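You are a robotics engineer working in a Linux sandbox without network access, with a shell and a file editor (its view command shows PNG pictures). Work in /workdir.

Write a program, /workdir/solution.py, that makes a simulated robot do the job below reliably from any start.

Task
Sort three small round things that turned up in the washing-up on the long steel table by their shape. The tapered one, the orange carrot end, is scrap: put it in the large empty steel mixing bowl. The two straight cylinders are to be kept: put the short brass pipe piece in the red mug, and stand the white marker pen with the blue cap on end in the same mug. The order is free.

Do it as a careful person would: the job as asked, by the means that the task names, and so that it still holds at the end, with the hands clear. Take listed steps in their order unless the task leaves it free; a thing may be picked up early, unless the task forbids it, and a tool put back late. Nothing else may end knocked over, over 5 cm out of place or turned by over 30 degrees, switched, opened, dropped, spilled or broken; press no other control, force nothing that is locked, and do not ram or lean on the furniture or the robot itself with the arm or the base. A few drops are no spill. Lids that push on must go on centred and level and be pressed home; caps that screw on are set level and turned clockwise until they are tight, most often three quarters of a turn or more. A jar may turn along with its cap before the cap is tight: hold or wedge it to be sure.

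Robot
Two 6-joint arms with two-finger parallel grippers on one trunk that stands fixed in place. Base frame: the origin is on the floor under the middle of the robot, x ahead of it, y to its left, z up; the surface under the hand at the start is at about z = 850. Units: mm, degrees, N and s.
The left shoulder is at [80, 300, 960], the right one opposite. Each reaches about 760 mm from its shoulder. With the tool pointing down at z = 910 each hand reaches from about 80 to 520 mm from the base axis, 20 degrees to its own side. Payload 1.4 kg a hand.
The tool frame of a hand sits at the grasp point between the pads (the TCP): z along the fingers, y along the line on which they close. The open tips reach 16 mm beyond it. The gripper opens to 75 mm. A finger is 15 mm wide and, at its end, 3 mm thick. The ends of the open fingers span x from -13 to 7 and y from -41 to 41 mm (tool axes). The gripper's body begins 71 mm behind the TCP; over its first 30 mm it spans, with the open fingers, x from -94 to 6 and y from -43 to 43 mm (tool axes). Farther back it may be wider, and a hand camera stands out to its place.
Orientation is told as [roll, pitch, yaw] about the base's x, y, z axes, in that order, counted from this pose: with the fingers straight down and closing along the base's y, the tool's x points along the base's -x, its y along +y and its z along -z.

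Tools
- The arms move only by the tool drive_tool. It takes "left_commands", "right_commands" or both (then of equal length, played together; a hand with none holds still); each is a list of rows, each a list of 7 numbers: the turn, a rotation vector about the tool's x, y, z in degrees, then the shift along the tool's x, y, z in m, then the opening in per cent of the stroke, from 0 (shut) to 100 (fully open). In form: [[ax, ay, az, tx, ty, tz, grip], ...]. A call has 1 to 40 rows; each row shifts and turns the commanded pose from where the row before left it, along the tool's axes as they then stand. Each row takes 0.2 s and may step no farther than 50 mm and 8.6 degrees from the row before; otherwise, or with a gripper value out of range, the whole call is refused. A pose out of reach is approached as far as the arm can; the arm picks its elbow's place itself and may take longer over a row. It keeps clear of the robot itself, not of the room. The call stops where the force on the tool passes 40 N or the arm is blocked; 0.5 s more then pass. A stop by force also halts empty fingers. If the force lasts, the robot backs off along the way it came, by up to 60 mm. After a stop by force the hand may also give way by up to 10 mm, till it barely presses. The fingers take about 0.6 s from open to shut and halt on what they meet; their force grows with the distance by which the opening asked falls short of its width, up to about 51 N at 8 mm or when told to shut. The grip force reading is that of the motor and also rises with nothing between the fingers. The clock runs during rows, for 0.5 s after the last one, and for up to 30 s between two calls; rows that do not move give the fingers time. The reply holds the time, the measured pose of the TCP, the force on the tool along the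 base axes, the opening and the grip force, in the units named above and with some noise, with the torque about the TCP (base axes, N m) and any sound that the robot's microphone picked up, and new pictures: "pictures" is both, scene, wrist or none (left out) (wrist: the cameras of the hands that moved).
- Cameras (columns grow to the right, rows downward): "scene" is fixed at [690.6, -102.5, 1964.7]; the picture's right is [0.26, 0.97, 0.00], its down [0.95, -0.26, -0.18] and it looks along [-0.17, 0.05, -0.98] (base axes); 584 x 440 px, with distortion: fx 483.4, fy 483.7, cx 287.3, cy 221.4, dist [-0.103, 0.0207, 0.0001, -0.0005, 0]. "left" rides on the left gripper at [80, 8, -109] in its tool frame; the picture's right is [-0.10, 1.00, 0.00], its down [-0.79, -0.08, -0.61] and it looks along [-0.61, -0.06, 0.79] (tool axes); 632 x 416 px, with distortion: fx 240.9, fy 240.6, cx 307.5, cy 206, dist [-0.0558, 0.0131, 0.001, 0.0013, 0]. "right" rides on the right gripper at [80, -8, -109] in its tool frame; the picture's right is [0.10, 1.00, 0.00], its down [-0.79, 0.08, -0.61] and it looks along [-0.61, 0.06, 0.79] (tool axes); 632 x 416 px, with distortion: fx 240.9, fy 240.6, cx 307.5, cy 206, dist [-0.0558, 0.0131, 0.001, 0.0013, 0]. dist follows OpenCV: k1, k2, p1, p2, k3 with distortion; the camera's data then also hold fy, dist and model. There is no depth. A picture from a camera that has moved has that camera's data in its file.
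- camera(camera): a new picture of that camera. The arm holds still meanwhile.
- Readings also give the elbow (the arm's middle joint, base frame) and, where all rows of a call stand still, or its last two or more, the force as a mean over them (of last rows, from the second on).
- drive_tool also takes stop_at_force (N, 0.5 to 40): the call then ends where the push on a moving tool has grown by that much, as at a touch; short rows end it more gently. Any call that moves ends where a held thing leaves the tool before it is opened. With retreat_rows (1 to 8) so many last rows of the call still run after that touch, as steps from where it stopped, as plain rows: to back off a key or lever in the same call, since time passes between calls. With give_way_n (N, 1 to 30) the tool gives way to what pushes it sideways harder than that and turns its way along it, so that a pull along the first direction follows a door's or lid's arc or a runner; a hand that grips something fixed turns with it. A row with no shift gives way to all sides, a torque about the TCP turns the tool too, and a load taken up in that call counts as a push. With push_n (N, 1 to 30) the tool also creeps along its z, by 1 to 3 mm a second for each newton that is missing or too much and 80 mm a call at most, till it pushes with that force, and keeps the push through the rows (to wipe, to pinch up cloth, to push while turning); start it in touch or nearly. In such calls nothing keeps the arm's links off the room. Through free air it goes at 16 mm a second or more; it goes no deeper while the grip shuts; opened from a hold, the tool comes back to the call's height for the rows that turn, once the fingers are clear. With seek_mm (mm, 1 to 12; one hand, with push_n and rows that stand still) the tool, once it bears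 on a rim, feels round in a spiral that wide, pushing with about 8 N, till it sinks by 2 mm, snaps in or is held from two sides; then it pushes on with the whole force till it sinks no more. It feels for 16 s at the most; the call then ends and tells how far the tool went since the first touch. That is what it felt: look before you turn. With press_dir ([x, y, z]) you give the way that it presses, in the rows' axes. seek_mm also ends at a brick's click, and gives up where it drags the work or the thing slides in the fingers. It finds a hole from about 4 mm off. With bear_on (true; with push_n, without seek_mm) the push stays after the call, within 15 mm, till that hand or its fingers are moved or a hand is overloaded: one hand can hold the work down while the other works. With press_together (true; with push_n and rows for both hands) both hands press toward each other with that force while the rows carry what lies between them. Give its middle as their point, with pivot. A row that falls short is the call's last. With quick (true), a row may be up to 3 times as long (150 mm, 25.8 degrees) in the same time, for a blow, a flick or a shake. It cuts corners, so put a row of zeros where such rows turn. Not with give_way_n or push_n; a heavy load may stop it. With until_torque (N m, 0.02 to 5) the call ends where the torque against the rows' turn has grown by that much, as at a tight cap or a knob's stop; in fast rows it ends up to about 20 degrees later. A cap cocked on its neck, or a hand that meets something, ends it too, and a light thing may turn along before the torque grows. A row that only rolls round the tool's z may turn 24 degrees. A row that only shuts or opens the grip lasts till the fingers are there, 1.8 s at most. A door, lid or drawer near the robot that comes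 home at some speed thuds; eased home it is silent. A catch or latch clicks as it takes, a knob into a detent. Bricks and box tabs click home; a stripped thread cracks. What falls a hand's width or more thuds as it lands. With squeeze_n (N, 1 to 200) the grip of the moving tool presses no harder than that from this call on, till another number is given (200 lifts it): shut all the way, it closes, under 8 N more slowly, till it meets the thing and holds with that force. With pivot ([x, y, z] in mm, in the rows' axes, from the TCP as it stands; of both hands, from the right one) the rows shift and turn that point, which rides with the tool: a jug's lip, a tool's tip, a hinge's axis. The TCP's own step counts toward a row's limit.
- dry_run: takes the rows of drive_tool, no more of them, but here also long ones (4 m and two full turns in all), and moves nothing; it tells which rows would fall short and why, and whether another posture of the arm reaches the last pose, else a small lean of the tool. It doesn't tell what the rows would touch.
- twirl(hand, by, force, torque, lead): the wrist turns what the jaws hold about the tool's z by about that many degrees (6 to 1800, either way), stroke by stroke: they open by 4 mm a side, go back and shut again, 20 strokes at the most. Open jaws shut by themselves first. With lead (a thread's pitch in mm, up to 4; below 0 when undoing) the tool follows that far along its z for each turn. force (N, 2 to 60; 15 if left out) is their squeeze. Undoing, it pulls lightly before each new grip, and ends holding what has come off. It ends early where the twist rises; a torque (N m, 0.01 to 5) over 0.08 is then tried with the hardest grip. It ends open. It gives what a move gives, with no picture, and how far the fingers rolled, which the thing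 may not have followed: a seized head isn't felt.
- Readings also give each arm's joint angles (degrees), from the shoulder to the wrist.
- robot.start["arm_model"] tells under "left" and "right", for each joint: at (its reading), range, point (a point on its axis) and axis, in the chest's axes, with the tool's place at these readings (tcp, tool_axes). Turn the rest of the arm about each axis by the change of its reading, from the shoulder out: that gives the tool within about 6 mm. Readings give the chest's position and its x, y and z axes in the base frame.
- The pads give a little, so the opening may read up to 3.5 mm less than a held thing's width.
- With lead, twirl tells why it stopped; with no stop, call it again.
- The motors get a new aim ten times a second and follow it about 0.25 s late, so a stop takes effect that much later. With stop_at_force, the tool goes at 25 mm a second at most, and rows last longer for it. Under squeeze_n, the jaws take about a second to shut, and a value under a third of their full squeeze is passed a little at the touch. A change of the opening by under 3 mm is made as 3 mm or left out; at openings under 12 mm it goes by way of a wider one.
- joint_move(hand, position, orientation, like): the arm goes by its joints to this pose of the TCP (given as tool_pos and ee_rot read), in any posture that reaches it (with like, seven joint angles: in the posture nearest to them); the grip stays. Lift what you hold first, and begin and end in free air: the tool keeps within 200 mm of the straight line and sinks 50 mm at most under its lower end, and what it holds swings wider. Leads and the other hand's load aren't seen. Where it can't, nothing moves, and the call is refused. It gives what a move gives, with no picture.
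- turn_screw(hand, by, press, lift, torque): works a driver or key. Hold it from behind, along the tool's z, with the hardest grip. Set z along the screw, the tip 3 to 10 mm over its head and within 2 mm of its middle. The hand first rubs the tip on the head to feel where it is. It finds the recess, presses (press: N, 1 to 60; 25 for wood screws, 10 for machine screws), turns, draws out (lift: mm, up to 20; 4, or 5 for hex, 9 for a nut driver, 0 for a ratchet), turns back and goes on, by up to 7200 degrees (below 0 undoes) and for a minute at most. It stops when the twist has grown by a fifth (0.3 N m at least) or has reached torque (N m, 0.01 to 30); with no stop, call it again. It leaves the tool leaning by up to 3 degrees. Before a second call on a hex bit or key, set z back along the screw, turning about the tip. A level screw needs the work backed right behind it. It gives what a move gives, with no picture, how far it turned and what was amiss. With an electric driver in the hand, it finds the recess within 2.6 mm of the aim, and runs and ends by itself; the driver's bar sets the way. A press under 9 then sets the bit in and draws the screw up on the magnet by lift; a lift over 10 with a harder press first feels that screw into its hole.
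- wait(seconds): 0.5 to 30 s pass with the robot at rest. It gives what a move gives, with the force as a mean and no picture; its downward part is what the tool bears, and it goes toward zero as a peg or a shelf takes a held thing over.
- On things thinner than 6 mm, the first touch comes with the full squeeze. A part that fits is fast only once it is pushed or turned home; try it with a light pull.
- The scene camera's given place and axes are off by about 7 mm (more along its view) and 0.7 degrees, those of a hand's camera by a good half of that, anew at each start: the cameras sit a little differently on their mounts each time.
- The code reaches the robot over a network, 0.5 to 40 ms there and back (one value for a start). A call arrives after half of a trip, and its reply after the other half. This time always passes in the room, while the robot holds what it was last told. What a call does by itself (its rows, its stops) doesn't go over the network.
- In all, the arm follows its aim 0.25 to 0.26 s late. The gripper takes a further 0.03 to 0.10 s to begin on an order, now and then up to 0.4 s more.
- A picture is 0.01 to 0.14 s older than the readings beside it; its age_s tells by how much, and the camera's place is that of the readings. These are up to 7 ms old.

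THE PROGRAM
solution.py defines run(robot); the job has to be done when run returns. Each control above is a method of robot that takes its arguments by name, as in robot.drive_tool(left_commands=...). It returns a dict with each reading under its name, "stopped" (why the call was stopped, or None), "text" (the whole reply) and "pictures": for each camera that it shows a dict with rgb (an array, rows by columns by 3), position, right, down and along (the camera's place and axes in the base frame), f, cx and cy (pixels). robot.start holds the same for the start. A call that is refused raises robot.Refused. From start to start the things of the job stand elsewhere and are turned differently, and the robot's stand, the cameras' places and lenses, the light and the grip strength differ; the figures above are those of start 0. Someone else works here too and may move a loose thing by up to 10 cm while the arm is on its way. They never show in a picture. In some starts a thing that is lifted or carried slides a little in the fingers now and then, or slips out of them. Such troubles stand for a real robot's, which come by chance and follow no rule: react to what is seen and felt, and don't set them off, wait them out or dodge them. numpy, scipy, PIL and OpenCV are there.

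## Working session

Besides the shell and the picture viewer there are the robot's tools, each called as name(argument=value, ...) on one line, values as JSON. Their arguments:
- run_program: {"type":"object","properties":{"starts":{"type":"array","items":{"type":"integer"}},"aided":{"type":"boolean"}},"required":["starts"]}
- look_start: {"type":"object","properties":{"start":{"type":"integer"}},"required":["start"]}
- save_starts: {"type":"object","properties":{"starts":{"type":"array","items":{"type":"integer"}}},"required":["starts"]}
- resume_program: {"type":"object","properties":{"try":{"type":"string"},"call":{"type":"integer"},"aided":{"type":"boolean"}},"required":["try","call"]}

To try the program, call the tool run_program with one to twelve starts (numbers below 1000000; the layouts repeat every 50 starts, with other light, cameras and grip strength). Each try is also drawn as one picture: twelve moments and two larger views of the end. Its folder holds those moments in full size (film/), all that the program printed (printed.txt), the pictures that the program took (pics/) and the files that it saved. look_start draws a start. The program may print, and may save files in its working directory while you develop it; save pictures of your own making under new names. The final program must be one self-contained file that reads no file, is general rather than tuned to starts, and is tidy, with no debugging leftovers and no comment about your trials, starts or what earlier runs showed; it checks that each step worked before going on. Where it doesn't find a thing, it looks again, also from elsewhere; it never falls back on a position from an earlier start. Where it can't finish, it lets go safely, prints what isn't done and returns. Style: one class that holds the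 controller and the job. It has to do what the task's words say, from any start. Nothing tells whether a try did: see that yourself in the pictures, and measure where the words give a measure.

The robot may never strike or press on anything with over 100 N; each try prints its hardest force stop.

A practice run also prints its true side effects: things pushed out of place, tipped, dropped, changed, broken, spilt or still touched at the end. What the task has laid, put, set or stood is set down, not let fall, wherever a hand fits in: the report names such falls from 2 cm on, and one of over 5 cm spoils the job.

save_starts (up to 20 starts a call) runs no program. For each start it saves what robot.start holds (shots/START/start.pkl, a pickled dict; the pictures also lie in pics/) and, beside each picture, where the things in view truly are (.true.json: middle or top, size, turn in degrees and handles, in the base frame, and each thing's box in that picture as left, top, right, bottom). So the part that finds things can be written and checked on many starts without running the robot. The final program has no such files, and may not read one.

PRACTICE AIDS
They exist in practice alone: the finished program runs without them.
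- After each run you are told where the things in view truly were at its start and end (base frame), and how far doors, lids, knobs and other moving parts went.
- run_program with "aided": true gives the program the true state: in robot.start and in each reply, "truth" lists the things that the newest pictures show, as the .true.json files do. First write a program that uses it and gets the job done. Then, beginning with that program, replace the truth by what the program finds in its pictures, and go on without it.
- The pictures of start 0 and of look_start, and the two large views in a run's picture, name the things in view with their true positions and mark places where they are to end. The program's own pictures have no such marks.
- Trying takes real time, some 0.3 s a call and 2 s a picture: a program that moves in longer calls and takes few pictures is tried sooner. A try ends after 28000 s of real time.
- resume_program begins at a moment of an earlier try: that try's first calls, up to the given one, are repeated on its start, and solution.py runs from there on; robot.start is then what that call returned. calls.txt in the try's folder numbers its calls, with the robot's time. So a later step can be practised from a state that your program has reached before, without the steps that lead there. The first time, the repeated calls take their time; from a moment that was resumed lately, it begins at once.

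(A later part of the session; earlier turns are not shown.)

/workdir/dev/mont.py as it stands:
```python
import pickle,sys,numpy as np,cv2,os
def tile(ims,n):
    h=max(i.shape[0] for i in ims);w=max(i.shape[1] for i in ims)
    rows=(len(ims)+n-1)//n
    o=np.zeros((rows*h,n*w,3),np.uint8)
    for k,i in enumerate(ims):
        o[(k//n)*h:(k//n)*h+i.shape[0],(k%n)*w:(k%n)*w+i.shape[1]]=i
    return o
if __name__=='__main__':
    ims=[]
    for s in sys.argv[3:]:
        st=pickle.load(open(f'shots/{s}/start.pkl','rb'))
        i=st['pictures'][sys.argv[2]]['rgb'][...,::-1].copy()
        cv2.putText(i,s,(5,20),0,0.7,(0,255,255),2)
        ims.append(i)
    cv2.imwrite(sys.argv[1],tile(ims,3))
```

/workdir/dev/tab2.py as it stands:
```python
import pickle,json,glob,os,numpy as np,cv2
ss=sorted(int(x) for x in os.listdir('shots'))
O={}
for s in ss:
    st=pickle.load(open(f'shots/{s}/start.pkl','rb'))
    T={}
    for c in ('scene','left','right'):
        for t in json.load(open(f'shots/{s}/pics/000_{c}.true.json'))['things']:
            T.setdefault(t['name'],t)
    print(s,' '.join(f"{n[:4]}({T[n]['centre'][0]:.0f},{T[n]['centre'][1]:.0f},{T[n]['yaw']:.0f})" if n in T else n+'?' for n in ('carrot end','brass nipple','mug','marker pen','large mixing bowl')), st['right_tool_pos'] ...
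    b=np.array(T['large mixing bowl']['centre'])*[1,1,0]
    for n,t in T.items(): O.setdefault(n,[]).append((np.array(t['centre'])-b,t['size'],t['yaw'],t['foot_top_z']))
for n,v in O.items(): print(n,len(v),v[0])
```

View /workdir/dev/m1.png

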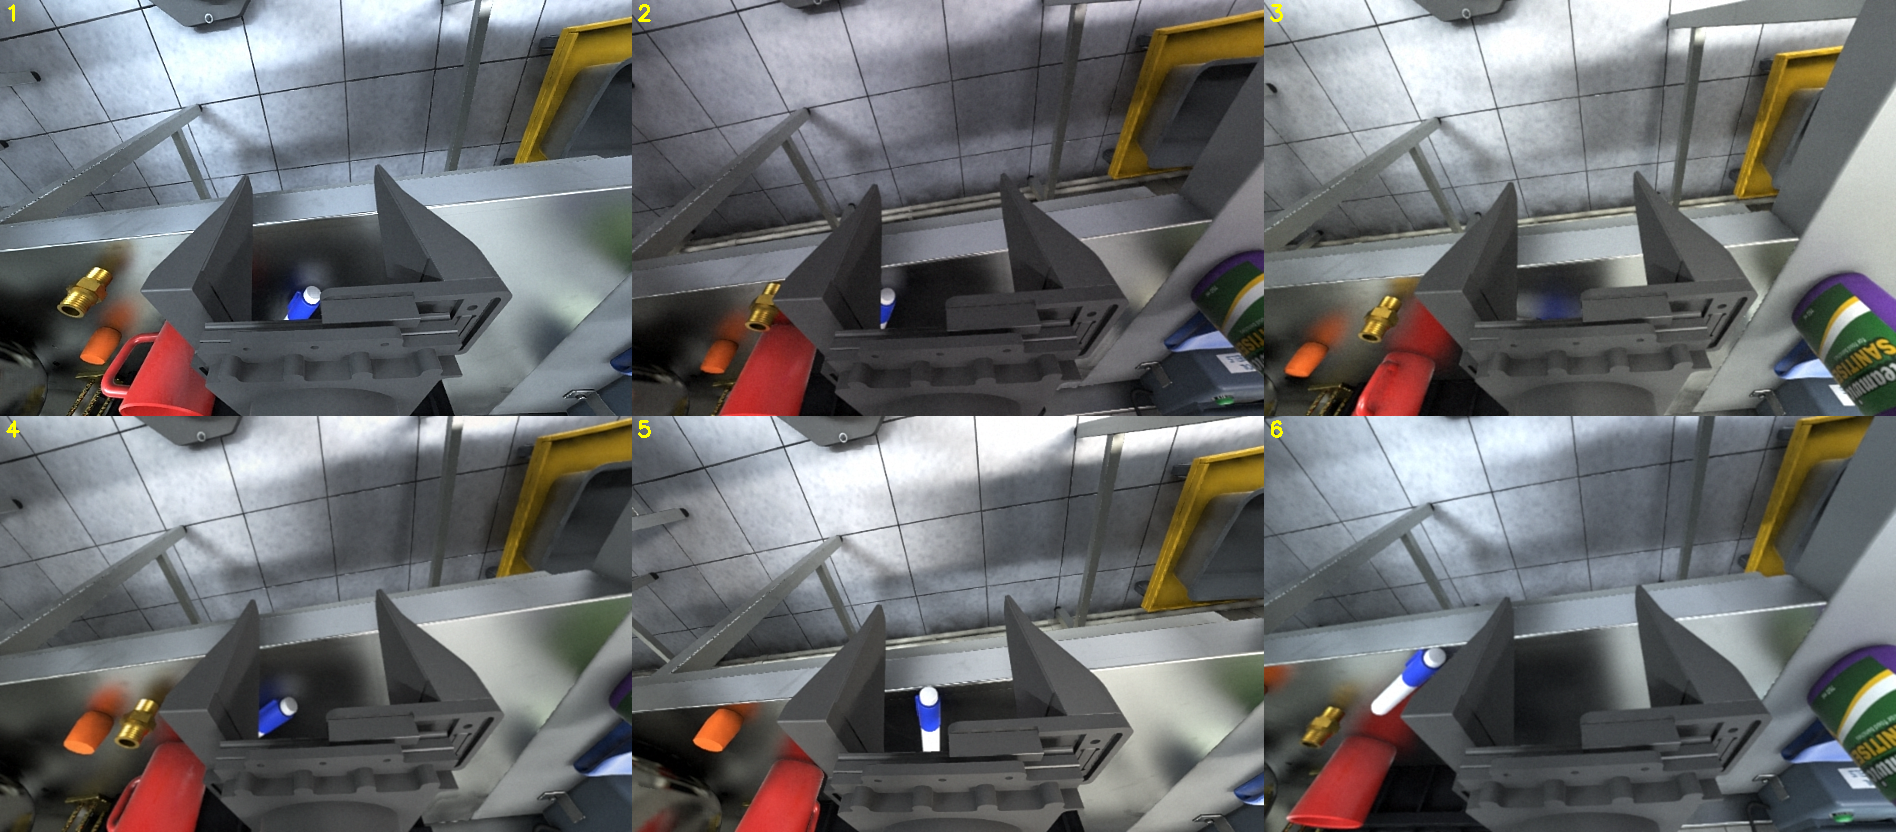

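```bash
cd /workdir; sed -i "s/t\['size'\],t\['yaw'\],t\['foot_top_z'\]/t.get('size'),t.get('yaw'),t.get('foot_top_z')/" dev/tab2.py; python3 dev/tab2.py; python3 -c "
import json
for s in (1,2):
  for t in json.load(open(f'shots/{s}/pics/000_scene.true.json'))['things']:
    if 'size' not in t or t['name'] in ('mug','marker pen'): print(t)
"
python3 -c "
import cv2,pickle
st=pickle.load(open('shots/1/start.pkl','rb'))
a=st['pictures']['left']['rgb'][230:416,0:330,::-1]
st=pickle.load(open('shots/6/start.pkl','rb'))
b=st['pictures']['left']['rgb'][210:396,0:330,::-1]
import numpy as np
cv2.imwrite('dev/m1.png',cv2.resize(np.vstack([a,b]),None,fx=3,fy=3,interpolation=cv2.INTER_CUBIC))
"
```

```text
0 carr(496,-54,44) bras(524,16,-145) mug(628,-21,-164) mark(593,231,-76) larg(558,-275,-90) [499.2, -300.8]
1 carr(598,11,7) bras(489,77,77) mug(575,132,-104) mark(582,255,150) larg(558,-225,-90) [293.1, -378.0]
2 carr(623,-43,113) bras(510,107,-148) mug(633,57,-17) mark(586,196,154) larg(608,-275,-90) [306.4, -298.3]
3 carr(629,-103,144) bras(537,74,-92) mug(673,15,168) mark(582,213,67) larg(608,-325,-90) [306.9, -300.5]
4 carr(514,40,38) bras(503,107,18) mug(611,77,-84) mark(552,207,128) larg(558,-275,-90) [496.3, -300.1]
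5 carr(515,35,120) bras(617,143,171) mug(669,47,8) mark(557,257,171) larg(608,-225,-90) [306.9, -299.7]
6 carr(470,-63,-78) bras(537,-18,85) mug(636,-59,-82) mark(482,121,123) larg(558,-325,-90) [496.6, -297.1]
7 carr(470,-52,76) bras(595,73,-84) mug(614,-30,154) mark(584,173,-18) larg(558,-325,-90) [496.7, -297.0]
8 carr(495,77,-57) bras(511,0,-53) mug(621,56,96) mark(549,234,-120) larg(558,-275,-90) [499.6, -300.2]
10 carr(500,-49,76) bras(509,15,170) mug(621,12,112) mark(600,180,-4) larg(558,-275,-90) [497.4, -296.4]
11 carr(523,-41,174) bras(512,21,122) mug(627,48,62) mark(559,296,37) larg(558,-275,-90) [498.5, -300.7]
12 carr(475,126,-4) bras(530,171,159) mug(622,48,-116) mark(502,316,105) larg(558,-225,-90) [293.0, -378.1]
13 carr(478,30,78) bras(489,104,128) mug(616,79,170) mark(585,288,141) larg(559,-225,-90) [294.8, -378.5]
14 carr(548,-54,147) bras(579,30,-41) mug(677,92,-178) mark(591,260,-75) larg(608,-275,-90) [306.4, -302.5]
15 carr(478,26,141) bras(518,96,125) mug(628,68,108) mark(633,277,-88) larg(558,-275,-90) [498.3, -301.0]
16 carr(528,-25,142) bras(524,104,166) mug(664,-11,-159) mark(555,263,-50) larg(608,-275,-90) [306.8, -300.2]
17 carr(474,2,-95) bras(620,175,44) mug(625,59,-7) mark(467,198,108) larg(558,-225,-90) [293.6, -377.3]
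18 carr(503,22,125) bras(537,85,-102) mug(636,48,-91) mark(549,155,156) larg(558,-275,-90) [497.1, -300.2]
19 carr(533,-5,-110) bras(541,67,-73) mug(536,140,179) mark(591,265,139) larg(558,-225,-90) [294.7, -377.6]
20 carr(468,-67,67) bras(462,6,141) mug(623,-34,-96) mark(587,87,-165) larg(558,-325,-90) [498.5, -300.7]
21 carr(499,-69,-70) bras(540,47,25) mug(627,-50,-173) mark(598,169,94) larg(558,-325,-90) [496.5, -300.0]
22 carr(520,83,91) bras(626,140,153) mug(662,46,179) mark(600,300,-73) larg(608,-225,-90) [305.2, -298.4]
23 carr(514,-44,64) bras(529,19,110) mug(619,16,65) mark(566,196,152) larg(558,-275,-90) [499.1, -299.4]
24 carr(488,-15,34) bras(511,36,3) mug(616,6,-80) mark(604,262,-112) larg(558,-275,-90) [498.8, -300.4]
25 carr(466,-1,106) bras(599,84,104) mug(622,-44,176) mark(592,169,31) larg(558,-325,-90) [497.7, -297.1]
26 carr(593,85,78) bras(516,96,50) mug(693,67,99) mark(629,204,1) larg(608,-225,-90) [306.0, -298.2]
27 carr(462,60,-174) bras(466,172,-93) mug(617,22,94) mark(599,229,173) larg(558,-275,-90) [498.1, -300.7]
28 carr(526,34,112) bras(564,103,-30) mug(630,2,74) mark(602,312,-112) larg(558,-275,-90) [498.2, -300.3]
29 carr(524,-29,29) bras(609,135,-99) mug(619,-5,-99) mark(542,252,124) larg(558,-275,-90) [495.0, -300.1]
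carrot end 29 (array([-62., 221., 867.]), [33.0, 33.0, 34.0], 44.0, [850.0, 884.0])
large mixing bowl 29 (array([  0.,   0., 908.]), [370.0, 370.0, 116.0], -90.0, [850.0, 966.0])
brass nipple 29 (array([-34., 291., 870.]), [32.0, 28.0, 40.0], -145.0, [850.0, 890.0])
mug 29 (array([ 70., 254., 896.]), [112.0, 78.0, 92.0], -164.0, [850.0, 942.0])
marker pen 29 (array([ 35., 506., 859.]), [133.0, 24.0, 21.0], -76.0, [844.0, 874.0])
stemmed glass 22 (array([ 157., -180.,  918.]), [64.0, 62.0, 135.0], -90.0, [850.0, 985.0])
brass stand 17 (array([204.,  80., 970.]), [163.0, 74.0, 241.0], -82.0, [850.0, 1090.0])
long tongs 23 (array([ -64., -352.,  863.]), [315.0, 49.0, 26.0], -77.0, [850.0, 876.0])
teaspoon 14 (array([257., -66., 971.]), [127.0, 27.0, 11.0], -86.0, [962.0, 981.0])
serving spoon 22 (array([ 129., -274., 1004.]), [283.0, 64.0, 21.0], 99.0, [870.0, 1138.0])
table spoon 17 (array([ 262.,  -30., 1000.]), [186.0, 40.0, 15.0], -110.0, [991.0, 1009.0])
table fork 17 (array([262., -41., 986.]), [186.0, 25.0, 15.0], -96.0, [972.0, 1000.0])
griddle turner 18 (array([  15., -370.,  996.]), [420.0, 60.0, 25.0], -75.0, [963.0, 1030.0])
tongs arm 21 (array([ -15., -365.,  860.]), None, None, None)
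sanitiser spray 16 (array([ -8., 895., 985.]), [111.0, 58.0, 270.0], 0.0, [850.0, 1120.0])
sanitiser spray trigger 7 (array([ -45.,  895., 1075.]), None, None, None)
tall steel pot 5 (array([ 133., -324.,  950.]), [150.0, 150.0, 200.0], -90.0, [850.0, 1050.0])
{'name': 'mug', 'centre': [575.0, 132.0, 896.0], 'size': [112.0, 78.0, 92.0], 'yaw': -104.0, 'tilt': 0, 'foot_top_z': [850.0, 942.0], 'box': [347, 151, 379, 191]}
{'name': 'marker pen', 'centre': [582.0, 255.0, 859.0], 'size': [133.0, 24.0, 21.0], 'yaw': 150.0, 'tilt': 23, 'foot_top_z': [844.0, 874.0], 'box': [357, 127, 389, 164]}
{'name': 'tongs arm', 'centre': [543.0, -590.0, 860.0], 'moves': 'turns', 'axis': [-0.01, 0.0, -1.0], 'pivot': [478.0, -425.0, 850.0], 'now': -0.0, 'shut_open': [0.0, 14.0], 'box': [239, 350, 251, 461]}
{'name': 'sanitiser spray trigger', 'centre': [513.0, 670.0, 1075.0], 'handles': [[506.0, 670.0, 1070.0]], 'moves': 'turns', 'axis': [0.0, -1.0, 0.0], 'pivot': [517.0, 670.0, 1098.0], 'now': -0.0, 'shut_open': [0.0, 20.0], 'box': [407, -16, 413, -7]}
{'name': 'mug', 'centre': [633.0, 57.0, 896.0], 'size': [112.0, 78.0, 92.0], 'yaw': -17.0, 'tilt': 0, 'foot_top_z': [850.0, 942.0], 'box': [205, 197, 240, 244]}
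{'name': 'marker pen', 'centre': [586.0, 196.0, 859.0], 'size': [133.0, 24.0, 21.0], 'yaw': 154.0, 'tilt': 23, 'foot_top_z': [844.0, 874.0], 'box': [181, 239, 191, 292]}
{'name': 'sanitiser spray trigger', 'centre': [563.0, 620.0, 1075.0], 'handles': [[556.0, 620.0, 1070.0]], 'moves': 'turns', 'axis': [0.0, -1.0, 0.0], 'pivot': [567.0, 620.0, 1098.0], 'now': -0.0, 'shut_open': [0.0, 20.0], 'box': [-11, 362, 4, 371]}
{'name': 'tongs arm', 'centre': [593.0, -640.0, 860.0], 'moves': 'turns', 'axis': [-0.01, 0.0, -1.0], 'pivot': [528.0, -475.0, 850.0], 'now': -0.0, 'shut_open': [0.0, 14.0], 'box': [424, 72, 491, 152]}
```

View /workdir/dev/m1.png

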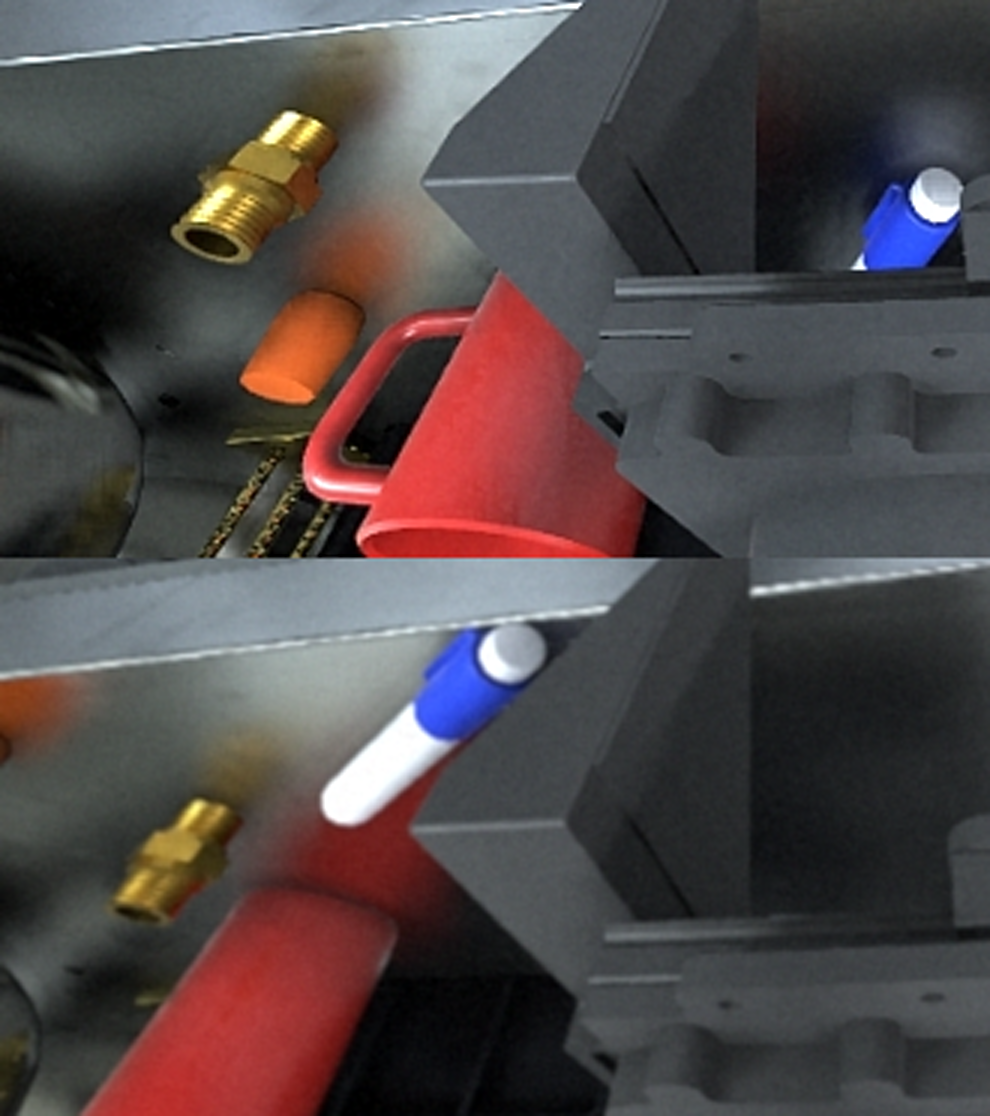

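```bash
cd /workdir; cat > dev/base.py <<'E'
import pickle
import numpy as np
import cv2
from scipy.spatial.transform import Rotation as Rot
R0 = np.diag([-1.0, 1.0, -1.0])
def rpy2R(r): return Rot.from_euler('xyz', r, degrees=True).as_matrix() @ R0
def R2rpy(R): return Rot.from_matrix(R @ R0).as_euler('xyz', degrees=True)
def rv(v): return Rot.from_rotvec(np.radians(v)).as_matrix()
def unit(v): v=np.asarray(v,float); return v/np.linalg.norm(v)
def fk(m, q):
    R=np.eye(3); t=np.zeros(3); pts=[]
    for a,p,q0,qi in zip(m['axis'],m['point'],m['at'],q):
        p=np.array(p); pts.append(R@p+t+[0,0,960])
        Ri=rv(np.array(a)*(qi-q0)); t=t+R@(p-Ri@p); R=R@Ri
    return R@np.array(m['tcp'])+t+[0,0,960], R@np.array(m['tool_axes']).T, pts
def toolR(az,tilt,roll=0):
    return rv([0,0,az])@rv([0,-tilt,0])@R0@rv([0,0,roll])
class Dev:
    def __init__(s,robot):
        s.r=robot; s.last=robot.start; s.log=[('start',{},robot.start)]
    def call(s,name,**k):
        try: r=getattr(s.r,name)(**k)
        except s.r.Refused as e:
            print('REFUSED',name,e); return None
        s.log.append((name,k,r))
        if 'left_tool_pos' in r: s.last=r
        if r.get('stopped'): print('STOPPED',r['stopped'])
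        return r
    def pose(s,h): return np.array(s.last[h+'_tool_pos']),rpy2R(s.last[h+'_ee_rot'])
    def rel(s,h,p0,Ra,p1,Rb,grip=100,step=30,ang=6,hold=0,**k):
        w=Rot.from_matrix(Ra.T@Rb).as_rotvec(degrees=True)
        n=int(max(1,np.ceil(np.linalg.norm(p1-p0)/step),np.ceil(np.linalg.norm(w)/ang)))
        rows=[]
        for i in range(n):
            Ri=Ra@rv(w*i/n)
            rows.append([*map(float,w/n),*map(float,Ri.T@(p1-p0)/n/1000),grip])
        rows+=[[0,0,0,0,0,0,grip]]*hold
        return s.call('drive_tool',**{h+'_commands':rows},**k)
    def go(s,h,p,R=None,**k):
        p0,Ra=s.pose(h)
        if R is None: R=Ra
        p=np.array(p,float)
        r=s.rel(h,p0,Ra,p,R,**k); s.err(h,p,R); return r
    def jm(s,h,p,R):
        r=s.call('joint_move',hand=h,position=[float(x) for x in p],orientation=[float(x) for x in R2rpy(R)]); s.err(h,p,R,'jm'); return r
    def err(s,h,p,R,tag='go'):
        p1,R1=s.pose(h)
        print(tag,h,'t',s.last['time'],np.round(p),'err',np.round(p1-p,1),np.round(Rot.from_matrix(R1@R.T).as_rotvec(degrees=True),1),'F',s.last[h+'_ft_force'],'q',s.last[h+'_joint angles'])
    def save(s): pickle.dump(s.log,open('log.pkl','wb'))
E
cat > dev/t1.py <<'E'
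from base import *
import os
for s in (0,1,2):
    st=pickle.load(open(f'/workdir/shots/{s}/start.pkl','rb'))
    for h in ('left','right'):
        m=st['arm_model'][h]; P=np.array(m['point']); A=np.array(m['axis']); T=np.array(m['tool_axes']).T
        print(h,np.linalg.norm(P[3]-P[1]),np.linalg.norm(P[4]-P[3]),T.T@(P[4]-m['tcp']),T.T@(P[5]-m['tcp']),T.T@(P[6]-m['tcp']))
        p,R,pts=fk(m,[0,0,0,90,0,90,0]); print(np.round(p,1),np.round(R,3).tolist(),np.round(pts,1).tolist())
m=pickle.load(open(f'/workdir/shots/0/start.pkl','rb'))['arm_model']
st=pickle.load(open(f'/workdir/shots/1/start.pkl','rb'))
p,R,_=fk(m['right'],st['right_joint angles']);print(p,R2rpy(R),st['right_tool_pos'],st['right_ee_rot'])
E
cd dev; python3 t1.py
```

```text
left 264.0373458433485 252.2617688037567 [ -44.03103   -0.29532 -240.23918] [ -83.52565    0.16727 -166.28302] [-4.4079010e+01 -1.0720000e-02 -1.3093854e+02]
[ 565.2  300.  1240. ] [[0.0, -0.0, 1.0], [0.0, 1.0, 0.0], [-1.0, 0.0, 0.0]] [[60.0, 300.0, 919.1], [80.0, 299.9, 960.0], [80.0, 299.9, 960.0], [80.0, 299.9, 1224.0], [325.0, 300.0, 1284.0], [398.9, 300.1, 1323.5], [434.3, 300.0, 1284.0]]
right 263.9971780152204 252.3099086441118 [ -44.00286    0.58176 -240.35611] [ -83.45055   -0.16837 -166.34372] [-4.3992870e+01  4.7500000e-03 -1.3104756e+02]
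[ 565.4 -300.  1240. ] [[-0.0, -0.0, 1.0], [-0.0, 1.0, 0.0], [-1.0, -0.0, -0.0]] [[60.0, -300.0, 919.1], [80.0, -300.0, 960.0], [80.0, -300.0, 960.0], [80.0, -300.0, 1224.0], [325.0, -299.9, 1284.0], [399.1, -299.9, 1323.4], [434.4, -300.0, 1284.0]]
left 263.9912498549905 252.2533646951017 [ -43.98861    0.56616 -240.30347] [ -83.51826    0.1712  -166.24358] [-4.3994300e+01 -2.2400000e-02 -1.3100386e+02]
[ 565.3  300.  1240. ] [[-0.0, 0.0, 1.0], [-0.0, 1.0, -0.0], [-1.0, -0.0, -0.0]] [[60.0, 300.0, 919.1], [80.0, 300.0, 960.0], [80.0, 300.0, 960.0], [80.0, 300.0, 1224.0], [325.0, 300.0, 1284.0], [399.0, 300.0, 1323.5], [434.3, 299.9, 1284.0]]
right 263.9507529824456 252.189393115571 [-4.3858310e+01 -2.2281000e-01 -2.4033764e+02] [ -82.00739  -10.46685 -166.32848] [-4.3922340e+01  6.9460000e-02 -1.3103404e+02]
[ 565.3 -300.  1240.1] [[0.0, -0.0, 1.0], [-0.0, 1.0, -0.0], [-1.0, -0.0, 0.0]] [[60.0, -300.0, 919.1], [80.0, -300.0, 960.0], [80.0, -300.0, 960.0], [80.0, -300.0, 1224.0], [324.9, -299.9, 1284.0], [398.9, -300.0, 1323.5], [434.2, -299.9, 1284.0]]
left 263.99087105428475 252.25776499445962 [ -43.95666    0.51519 -240.34118] [ -83.44023    0.19999 -166.30487] [-4.3954820e+01 -1.6160000e-02 -1.3103449e+02]
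[ 565.3  300.  1240. ] [[-0.0, -0.0, 1.0], [0.0, 1.0, -0.0], [-1.0, 0.0, -0.0]] [[60.0, 300.0, 919.1], [80.0, 300.0, 960.0], [80.0, 300.0, 960.0], [80.0, 300.0, 1224.0], [325.0, 299.9, 1284.0], [399.0, 300.0, 1323.5], [434.3, 300.0, 1284.0]]
right 264.007537771178 252.19528147846066 [ -43.95446    0.34193 -240.32941] [ -83.45704   -0.22787 -166.26927] [-4.4019370e+01  3.3730000e-02 -1.3102647e+02]
[ 565.3 -300.  1240. ] [[-0.0, 0.0, 1.0], [0.0, 1.0, -0.0], [-1.0, 0.0, 0.0]] [[60.0, -300.0, 919.1], [80.0, -300.0, 960.0], [80.0, -300.0, 960.0], [80.0, -300.0, 1224.0], [325.0, -300.0, 1284.0], [399.0, -300.0, 1323.5], [434.3, -300.0, 1284.1]]
[ 293.44777423 -377.88185008  884.52304601] [-0.29813666 -0.32987676 -0.19512451] [293.1, -378.0, 884.6] [-0.3, -0.2, -0.2]
```

```bash
cd /workdir; cat > dev/e1.py <<'E'
def run(robot):
    d=Dev(robot)
    r=d.call('drive_tool',left_commands=[[0,0,0,0,0,0,100]]*3); print(r['text'])
    p,R=d.pose('left'); d.go('left',p+[0,0,150])
    p,R=d.pose('left'); d.go('left',p)
    p,R=d.pose('left'); d.go('left',p)
    p,R=d.pose('right'); d.go('right',p+[-30,0,170])
    # right camera looks along +y at the left hand
    d.jm('left',np.array([400,120,1030]),toolR(0,0))
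    d.jm('right',np.array([330,-130,1090]),toolR(65,65))
    d.call('camera',camera='right'); d.call('camera',camera='scene')
    for g in (35,0):
        d.call('drive_tool',left_commands=[[0,0,0,0,0,0,g]]*4,pictures='wrist')
        d.call('camera',camera='right')
    for yaw in (45,80,-45,-90):
        d.jm('left',np.array([400,100,1030]),toolR(yaw,0))
        d.call('drive_tool',left_commands=[[0,0,0,0,0,0,35]]*4)
        d.call('camera',camera='right')
    d.call('drive_tool',left_commands=[[0,0,0,0,0,0,100]]*4)
    d.call('camera',camera='right')
    print(r['text'])
    d.jm('right',np.array([300,-300,1090]),toolR(0,30))
    for p,az,t in (([450,150,1000],-20,20),([500,150,1000],-20,45),([450,50,1050],-35,45),([400,300,1150],0,70),([520,230,930],0,20)):
        d.jm('left',np.array(p),toolR(az,t)); d.call('camera',camera='left')
    d.save()
E
cat dev/base.py dev/e1.py > solution.py
```

```text
(no output)
```

run_program(starts=[1], aided=true)

```text
start 1: the program ran to its end; ended at 24 s after 38 calls; force stops 0; side effects: none; picture: runs/004_start1/film.png
truly, at the start (base frame, mm): carrot end middle [598.0, 11.0, 867.0], turned 7.0 degrees; large mixing bowl middle [558.0, -225.0, 908.0], turned -90.0 degrees; brass nipple middle [489.0, 77.0, 870.0], turned 77.0 degrees; mug middle [575.0, 132.0, 896.0], turned -104.0 degrees; marker pen middle [582.0, 255.0, 859.0], turned 150.0 degrees; long tongs middle [494.0, -577.0, 863.0], turned -77.0 degrees; tongs arm middle [543.0, -590.0, 860.0], turned to -0.0 degrees (shut 0.0, open 14.0); griddle turner middle [573.0, -595.0, 996.0], turned -75.0 degrees; sanitiser spray middle [550.0, 670.0, 985.0], turned 0.0 degrees; serving spoon middle [650.0, -522.0, 993.0], turned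 136.0 degrees; serving spoon middle [634.0, -557.0, 1000.0], turned 119.0 degrees; stemmed glass middle [715.0, -405.0, 918.0], turned -90.0 degrees; sanitiser spray trigger middle [513.0, 670.0, 1075.0], turned to -0.0 degrees (shut 0.0, open 20.0); serving spoon middle [687.0, -499.0, 1004.0], turned 99.0 degrees; tall steel pot middle [691.0, -549.0, 950.0], turned -90.0 degrees; serving spoon middle [658.0, -584.0, 997.0], turned 92.0 degrees
truly, at the end (base frame, mm): carrot end middle [598.0, 11.0, 867.0], turned 7.0 degrees; large mixing bowl middle [558.0, -225.0, 908.0], turned -90.0 degrees; brass nipple middle [489.0, 77.0, 870.0], turned 77.0 degrees; mug middle [575.0, 132.0, 896.0], turned -104.0 degrees; marker pen middle [582.0, 255.0, 859.0], turned 150.0 degrees; shallow crate middle [860.0, 195.0, 892.0], turned -90.0 degrees; shallow crate middle [860.0, 198.0, 977.0], turned 91.0 degrees; shallow crate middle [860.0, 201.0, 1062.0], turned -90.0 degrees; griddle turner middle [573.0, -595.0, 996.0], turned -75.0 degrees; shallow crate middle [860.0, 204.0, 1147.0], turned 90.0 degrees; serving spoon middle [650.0, -522.0, 993.0], turned 136.0 degrees; long tongs middle [494.0, -577.0, 863.0], turned -77.0 degrees; serving spoon middle [634.0, -557.0, 1000.0], turned 119.0 degrees; serving spoon middle [687.0, -499.0, 1004.0], turned 99.0 degrees; brass stand middle [762.0, -145.0, 970.0], turned -82.0 degrees; sanitiser spray middle [550.0, 670.0, 985.0], turned 0.0 degrees
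truly, parts that move: tongs arm turns from 0 (shut) to 14 (open) degrees: -0 at the start, -0 to -0 on the way, -0 at the end; sanitiser spray trigger turns from 0 (shut) to 20 (open) degrees: -0 at the start, -0 to -0 on the way, -0 at the end
 330 -130 1090] err [ 2.3 -1.   0.7] [ 0.2  0.1 -0.5] F [3.5, -0.9, 2.8] q [13.0, -23.8, 0.0, 117.6, 33.0, 44.7, -27.8]
REFUSED joint_move it found no way there; nothing moved
jm left t 10.3 [ 400  100 1030] err [  8.6 204.3 -19.2] [  1.7  -3.1 -44.9] F [0.8, 0.1, 0.8] q [-0.5, 25.1, 0.0, 66.3, 85.2, 90.4, -0.4]
REFUSED joint_move it found no way there; nothing moved
jm left t 11.8 [ 400  100 1030] err [  8.5 204.3 -19.2] [  2.7  -2.5 -79.9] F [-1.3, 0.1, -0.8] q [-0.5, 25.1, 0.0, 66.3, 85.2, 90.4, -0.4]
REFUSED joint_move it found no way there; nothing moved
jm left t 13.2 [ 400  100 1030] err [  8.5 204.3 -19.2] [-1.  -3.4 45.1] F [-1.4, 0.4, -0.7] q [-0.5, 25.1, 0.0, 66.3, 85.2, 90.4, -0.4]
REFUSED joint_move it found no way there; nothing moved
jm left t 14.5 [ 400  100 1030] err [  8.5 204.3 -19.2] [-2.4 -3.  90.1] F [-1.2, -0.2, -1.3] q [-0.5, 25.1, 0.0, 66.3, 85.2, 90.4, -0.4]
time: 1.2
left_tool_pos: [399.0, 303.7, 885.6]
left_ee_rot: [0.4, -0.5, 0.1]
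left_ft_force: [-0.1, -0.1, 0.2]
left_mean force: [0.14, -0.08, -0.06]
left_ft_torque: [0.01, 0.06, -0.02]
left_opening: 75.1
left_gripper_force: 0.0
left_joint angles: [-0.4, 26.6, 0.0, 93.2, 59.6, 90.4, -0.2]
left_elbow: [197.9, 301.1, 1196.1]
right_tool_pos: [293.1, -377.9, 884.6]
right_ee_rot: [-0.3, -0.2, -0.2]
right_ft_force: [1.1, -0.7, -0.4]
right_mean force: [0.19, 0.12, -0.07]
right_ft_torque: [0.03, -0.03, 0.01]
right_opening: 75.1
right_gripper_force: 0.1
right_joint angles: [-15.6, 7.3, 0.0, 119.0, 53.3, 90.2, -15.4]
right_elbow: [112.0, -314.0, 1221.8]
left joints allow a turn about the tool's z of: [120.0, -120.0]
chest position: [-0.0, -0.0, 960.0]
chest axes: [[1.0, 0.0, 0.0], [0.0, 1.0, 0.0], [0.0, 0.0, 1.0]]
jm right t 18.9 [ 300 -300 1090] err [ 0.3  0.8 -2.5] [0.2 0.  0.4] F [0.6, 0.8, -2.2] q [0.0, -19.8, 0.0, 97.9, 71.9, 89.7, -0.2]
jm left t 19.8 [ 450  150 1000] err [ 0.1 -1.7 -2.4] [-0.   0.5 -0.1] F [7.5, -3.8, 3.0] q [21.2, 24.8, 0.0, 70.1, 65.6, 90.2, 1.1]
jm left t 20.8 [ 500  150 1000] err [ 0.8 -1.5 -3.5] [0.4 0.6 0.2] F [0.1, -1.9, 0.0] q [18.8, 12.7, 0.0, 95.2, 27.8, 89.4, -0.8]
jm left t 21.8 [ 450   50 1050] err [ 1.5  0.1 -7.5] [0.4 0.6 0.7] F [-0.2, -0.9, -2.9] q [32.1, 12.6, 0.0, 84.9, 38.3, 88.5, -1.6]
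jm left t 23.0 [ 400  300 1150] err [ 0.1 -1.6  0.2] [ 0.2  0.4 -0.6] F [1.2, -0.5, 2.9] q [0.2, -28.9, 0.0, 113.2, 26.1, 89.7, -0.4]
jm left t 24.4 [520 230 930] err [-3.   1.3 -5.3] [-0.2  0.7 -0.1] F [-0.4, -0.2, -2.7] q [8.7, 35.2, 0.0, 70.7, 54.9, 92.6, 8.3]
```

```bash
cd /workdir/runs/004_start1; ls . pics | head -70 | tr '\n' ' '; sed -n 22,30p printed.txt; cat calls.txt | head -12; cd /workdir/dev; cat > tl.py <<'E'
import sys,cv2
from mont import tile
n=int(sys.argv[1]); ims=[]
for f in sys.argv[2:]:
    i=cv2.imread(f); cv2.putText(i,f.split('/')[-1][:-4],(5,16),0,0.5,(0,255,255),1); ims.append(i)
cv2.imwrite('/workdir/dev/m1.png',tile(ims,n))
E
python3 tl.py 3 $(ls ../runs/004_start1/pics/*left.png | tail -5) $(ls ../runs/004_start1/pics/*right.png | tail -1)
```

```text
.: calls.txt film film.png log.pkl pics printed.txt solution.py  pics: 000_left.json 000_left.png 000_right.json 000_right.png 000_scene.json 000_scene.png 009_right.json 009_right.png 010_scene.json 010_scene.png 011_left.json 011_left.png 012_right.json 012_right.png 013_left.json 013_left.png 014_right.json 014_right.png 017_right.json 017_right.png 021_right.json 021_right.png 024_right.json 024_right.png 027_right.json 027_right.png 029_right.json 029_right.png 033_left.json 033_left.png 035_left.json 035_left.png 037_left.json 037_left.png 039_left.json 039_left.png 042_left.json 042_left.png chest axes: [[1.0, 0.0, 0.0], [0.0, 1.0, 0.0], [0.0, 0.0, 1.0]]
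go left t 2.7 [ 399.  304. 1036.] err [  8.4   0.4 -25.7] [ 0.  -2.7 -0. ] F [-3.9, -0.5, -3.0] q [-0.4, 24.9, 0.0, 66.7, 85.2, 90.4, -0.4]
go left t 3.4 [ 407.  304. 1010.] err [0.1 0.  0.1] [0. 0. 0.] F [-4.4, 0.4, -3.9] q [-0.4, 24.9, 0.0, 66.7, 85.2, 90.4, -0.4]
go left t 4.1 [ 408.  304. 1010.] err [0. 0. 0.] [0. 0. 0.] F [-4.1, -0.3, -3.9] q [-0.4, 24.9, 0.0, 66.7, 85.2, 90.4, -0.4]
go right t 5.8 [ 263. -378. 1055.] err [  3.8   0.6 -22.7] [ 0.2  0.6 -0.2] F [-0.1, 1.3, -3.1] q [-17.0, -0.8, 0.0, 93.6, 87.5, 90.3, -16.6]
REFUSED joint_move it found no way there; nothing moved
jm left t 5.8 [ 400  120 1030] err [  7.6 184.1 -20. ] [ 0.4 -3.2  0.1] F [-4.8, -0.3, -3.6] q [-0.4, 24.9, 0.0, 66.7, 85.2, 90.4, -0.4]
jm right t 6.9 [ 330 -130 1090] err [ 2.3 -1.   0.7] [ 0.2  0.1 -0.5] F [3.5, -0.9, 2.8] q [13.0, -23.8, 0.0, 117.6, 33.0, 44.7, -27.8]
REFUSED joint_move it found no way there; nothing moved
1 1.2 s drive_tool
2 2.7 s drive_tool
3 3.4 s drive_tool
4 4.1 s drive_tool
5 5.8 s drive_tool
6 6.9 s joint_move
7 6.9 s camera
8 7.0 s camera
9 8.7 s drive_tool
10 8.7 s camera
11 10.3 s drive_tool
12 10.3 s camera
```

View /workdir/dev/m1.png

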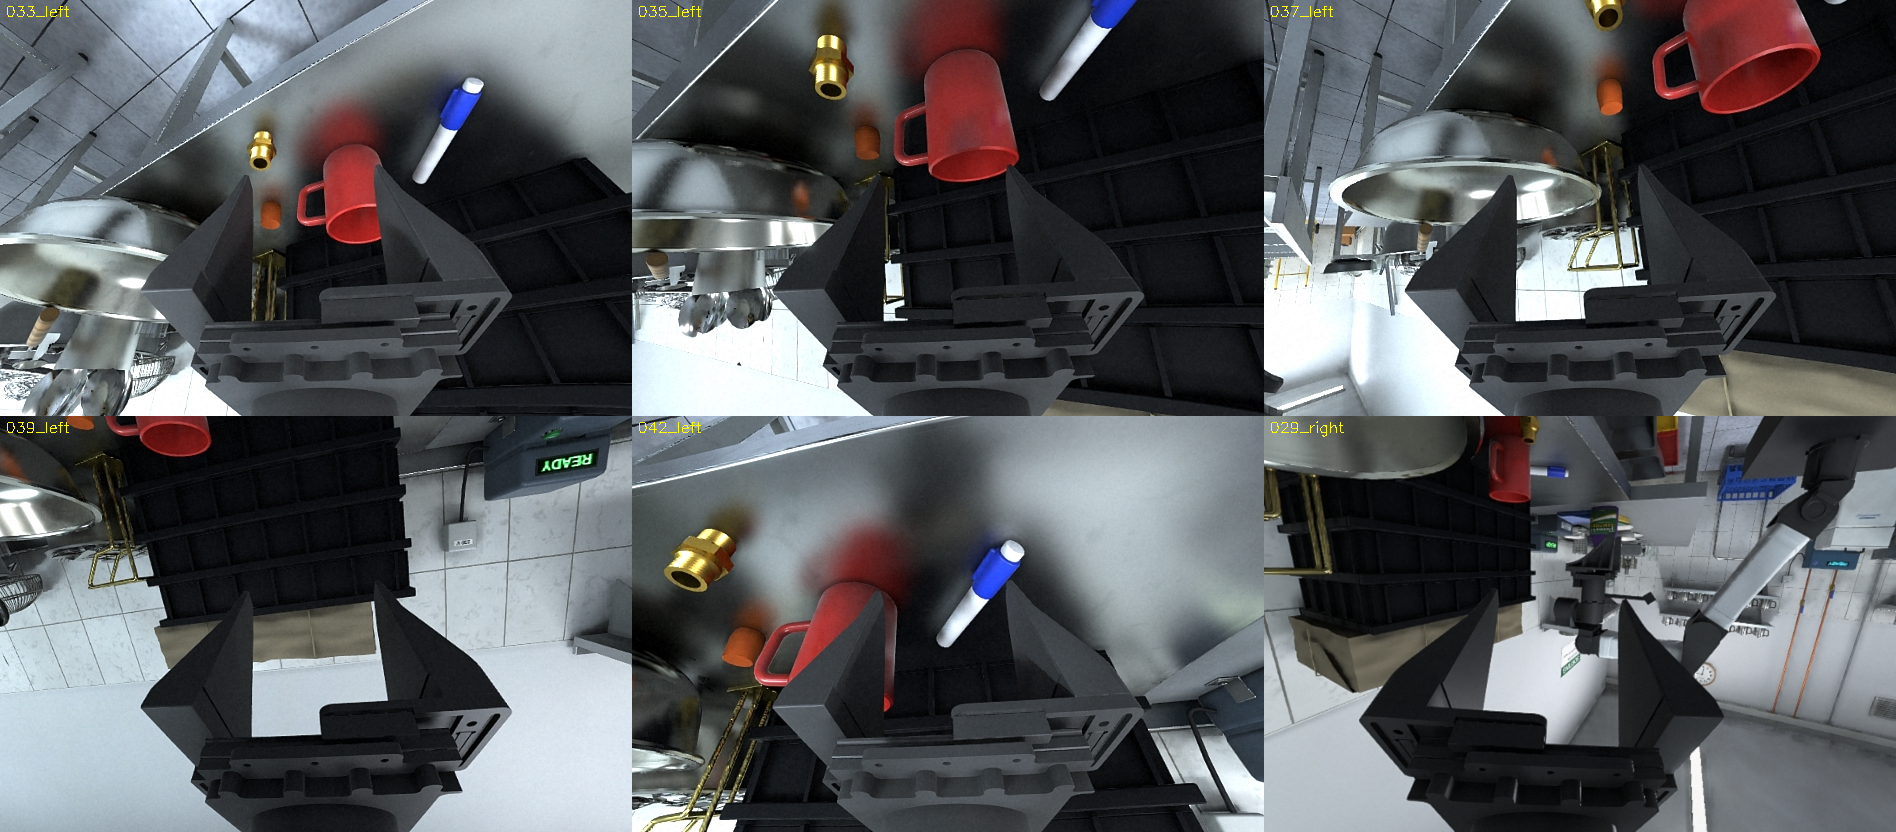

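```bash
cd /workdir; cat >> dev/base.py <<'E'
L1,L2,L3=264.0,np.hypot(245,60),74.0
BEND=np.degrees(np.arctan2(60,245))
def ik(h,p,R):
    """returns q (…,6) in left-arm style, reach margin"""
    p=np.asarray(p,float); R=np.asarray(R,float)
    x,z=R[...,0],R[...,2]
    W=p-166.3*z-44*x-np.array([60,300 if h=='left' else -300,960])
    az=np.arctan2(W[...,1],W[...,0]); u=np.stack([np.cos(az),np.sin(az),0*az],-1); n=np.stack([-np.sin(az),np.cos(az),0*az],-1)
    zu=(z*u).sum(-1); zn=(z*n).sum(-1); el=np.arctan2(z[...,2],zu)
    r=np.hypot(W[...,0],W[...,1])-20-L3*np.cos(el); hh=W[...,2]-L3*np.sin(el)
    D=np.hypot(r,hh)
    a1=np.arctan2(hh,r)+np.arccos(np.clip((L1**2+D**2-L2**2)/(2*L1*D),-1,1))
    a2=np.arctan2(hh-L1*np.sin(a1),r-L1*np.cos(a1))
    q2=90-np.degrees(a1); f=np.degrees(a2)-BEND; q3=np.degrees(a1)-f; q4=f-np.degrees(el)
    up=-np.sin(el)[...,None]*u+np.cos(el)[...,None]*np.array([0,0,1.])
    q5=np.degrees(np.arcsin(np.clip(zn,-1,1)))
    q6=np.degrees(np.arctan2((R[...,1]*up).sum(-1),-(x*up).sum(-1)))
    return np.stack([np.degrees(az),q2,q3,q4,q5,q6],-1),L1+L2-D
E
cd dev; cat > t2.py <<'E'
from base import *
np.set_printoptions(precision=1,suppress=True,linewidth=150)
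L=pickle.load(open('../runs/004_start1/log.pkl','rb'))
for n,k,r in L:
    if n=='joint_move':
        h=k['hand']; print(h,ik(h,r[h+'_tool_pos'],rpy2R(r[h+'_ee_rot'])),r[h+'_joint angles'])
print(L[-1][2].keys()); 
for t in L[-1][2]['truth'] if isinstance(L[-1][2]['truth'],list) else L[-1][2]['truth'].items(): print(str(t)[:260])
for n,k,r in L:
    if 'truth' in r:
        for t in r['truth']:
            if 'crate' in str(t): print(str(t)[:200])
        if any('crate' in str(t) for t in r['truth']): break
E
python3 t2.py
```

```text
right (array([ 12.9, -23.8, 117.7,  32.9,  45.3, -27.8]), np.float64(197.9356418190332)) [13.0, -23.8, 0.0, 117.6, 33.0, 44.7, -27.8]
right (array([ -0. , -19.7,  97.9,  71.9,   0.4,  -0.3]), np.float64(132.83682779820373)) [0.0, -19.8, 0.0, 97.9, 71.9, 89.7, -0.2]
left (array([-21.2,  24.8,  70.1,  65.7,   0.2,  -1.1]), np.float64(61.052354552348845)) [21.2, 24.8, 0.0, 70.1, 65.6, 90.2, 1.1]
left (array([-18.8,  12.7,  95.2,  27.8,  -0.5,   0.8]), np.float64(124.85385664951605)) [18.8, 12.7, 0.0, 95.2, 27.8, 89.4, -0.8]
left (array([-32.2,  12.6,  84.9,  38.2,  -1.5,   1.5]), np.float64(96.31734609228664)) [32.1, 12.6, 0.0, 84.9, 38.3, 88.5, -1.6]
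left (array([ -0.1, -28.9, 113.2,  26.1,  -0.4,   0.4]), np.float64(182.32898129998097)) [0.2, -28.9, 0.0, 113.2, 26.1, 89.7, -0.4]
left (array([-8.7, 35.3, 70.6, 55. ,  2.7, -8.2]), np.float64(62.23396549364185)) [8.7, 35.2, 0.0, 70.7, 54.9, 92.6, 8.3]
dict_keys(['stopped', 'text', 'taken', 'truth', 'pictures'])
{'name': 'carrot end', 'centre': [598.0, 11.0, 867.0], 'size': [33.0, 33.0, 34.0], 'yaw': 7.0, 'tilt': 0, 'foot_top_z': [850.0, 884.0]}
{'name': 'large mixing bowl', 'centre': [558.0, -225.0, 908.0], 'size': [370.0, 370.0, 116.0], 'yaw': -90.0, 'tilt': 0, 'foot_top_z': [850.0, 966.0]}
{'name': 'brass nipple', 'centre': [489.0, 77.0, 870.0], 'size': [32.0, 28.0, 40.0], 'yaw': 77.0, 'tilt': 0, 'foot_top_z': [850.0, 890.0]}
{'name': 'mug', 'centre': [575.0, 132.0, 896.0], 'size': [112.0, 78.0, 92.0], 'yaw': -104.0, 'tilt': 0, 'foot_top_z': [850.0, 942.0]}
{'name': 'marker pen', 'centre': [582.0, 255.0, 859.0], 'size': [133.0, 24.0, 21.0], 'yaw': 150.0, 'tilt': 23, 'foot_top_z': [844.0, 874.0]}
{'name': 'shallow crate', 'centre': [860.0, 195.0, 892.0], 'size': [500.0, 300.0, 85.0], 'yaw': -90.0, 'tilt': 0, 'foot_top_z': [850.0, 935.0]}
{'name': 'shallow crate', 'centre': [860.0, 198.0, 977.0], 'size': [500.0, 300.0, 85.0], 'yaw': 91.0, 'tilt': 0, 'foot_top_z': [935.0, 1020.0]}
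{'name': 'shallow crate', 'centre': [860.0, 201.0, 1062.0], 'size': [500.0, 300.0, 85.0], 'yaw': -90.0, 'tilt': 0, 'foot_top_z': [1020.0, 1105.0]}
{'name': 'griddle turner', 'centre': [573.0, -595.0, 996.0], 'size': [420.0, 60.0, 25.0], 'yaw': -75.0, 'tilt': 7, 'foot_top_z': [963.0, 1030.0]}
{'name': 'shallow crate', 'centre': [860.0, 204.0, 1147.0], 'size': [500.0, 300.0, 85.0], 'yaw': 90.0, 'tilt': 0, 'foot_top_z': [1105.0, 1190.0]}
{'name': 'serving spoon', 'centre': [650.0, -522.0, 993.0], 'size': [283.0, 64.0, 21.0], 'yaw': 136.0, 'tilt': 101, 'foot_top_z': [851.0, 1135.0]}
{'name': 'long tongs', 'centre': [494.0, -577.0, 863.0], 'size': [315.0, 49.0, 26.0], 'yaw': -77.0, 'tilt': 0, 'foot_top_z': [850.0, 876.0]}
{'name': 'serving spoon', 'centre': [634.0, -557.0, 1000.0], 'size': [283.0, 64.0, 21.0], 'yaw': 119.0, 'tilt': 81, 'foot_top_z': [858.0, 1142.0]}
{'name': 'serving spoon', 'centre': [687.0, -499.0, 1004.0], 'size': [283.0, 64.0, 21.0], 'yaw': 99.0, 'tilt': 64, 'foot_top_z': [870.0, 1138.0]}
{'name': 'brass stand', 'centre': [762.0, -145.0, 970.0], 'size': [163.0, 74.0, 241.0], 'yaw': -82.0, 'tilt': 0, 'foot_top_z': [850.0, 1090.0]}
{'name': 'sanitiser spray', 'centre': [550.0, 670.0, 985.0], 'size': [111.0, 58.0, 270.0], 'yaw': 0.0, 'tilt': 0, 'foot_top_z': [850.0, 1120.0]}
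{'name': 'shallow crate', 'centre': [860.0, 198.0, 977.0], 'size': [500.0, 300.0, 85.0], 'yaw': 91.0, 'tilt': 0, 'foot_top_z': [935.0, 1020.0]}
{'name': 'shallow crate', 'centre': [860.0, 201.0, 1062.0], 'size': [500.0, 300.0, 85.0], 'yaw': -90.0, 'tilt': 0, 'foot_top_z': [1020.0, 1105.0]}
{'name': 'shallow crate', 'centre': [860.0, 195.0, 892.0], 'size': [500.0, 300.0, 85.0], 'yaw': -90.0, 'tilt': 0, 'foot_top_z': [850.0, 935.0]}
{'name': 'shallow crate', 'centre': [860.0, 204.0, 1147.0], 'size': [500.0, 300.0, 85.0], 'yaw': 90.0, 'tilt': 0, 'foot_top_z': [1105.0, 1190.0]}
```

```bash
cd /workdir; cat > dev/e1.py <<'E'
def run(robot):
    d=Dev(robot)
    p,R=d.pose('left'); d.go('left',p+[0,0,100])
    p,R=d.pose('right'); d.go('right',p+[-30,0,140])
    d.jm('right',np.array([330,-90,1085]),toolR(50,80))
    for yaw in (50,5,-40,-85,-130):
        R=toolR(yaw,0); c=np.array([400,30,985])
        d.jm('left',c+R[:,0]*44,R)
        for g in (100,35):
            d.call('drive_tool',left_commands=[[0,0,0,0,0,0,g]]*3)
            d.call('camera',camera='right')
    d.jm('right',np.array([300,-300,1090]),toolR(0,30))
    d.jm('left',np.array([400,400,1150]),toolR(40,80))
    for g in (100,50,0):
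        d.call('drive_tool',left_commands=[[0,0,0,0,0,0,g]]*4); d.call('camera',camera='left')
    d.save()
E
cat dev/base.py dev/e1.py > solution.py
```

```text
(no output)
```

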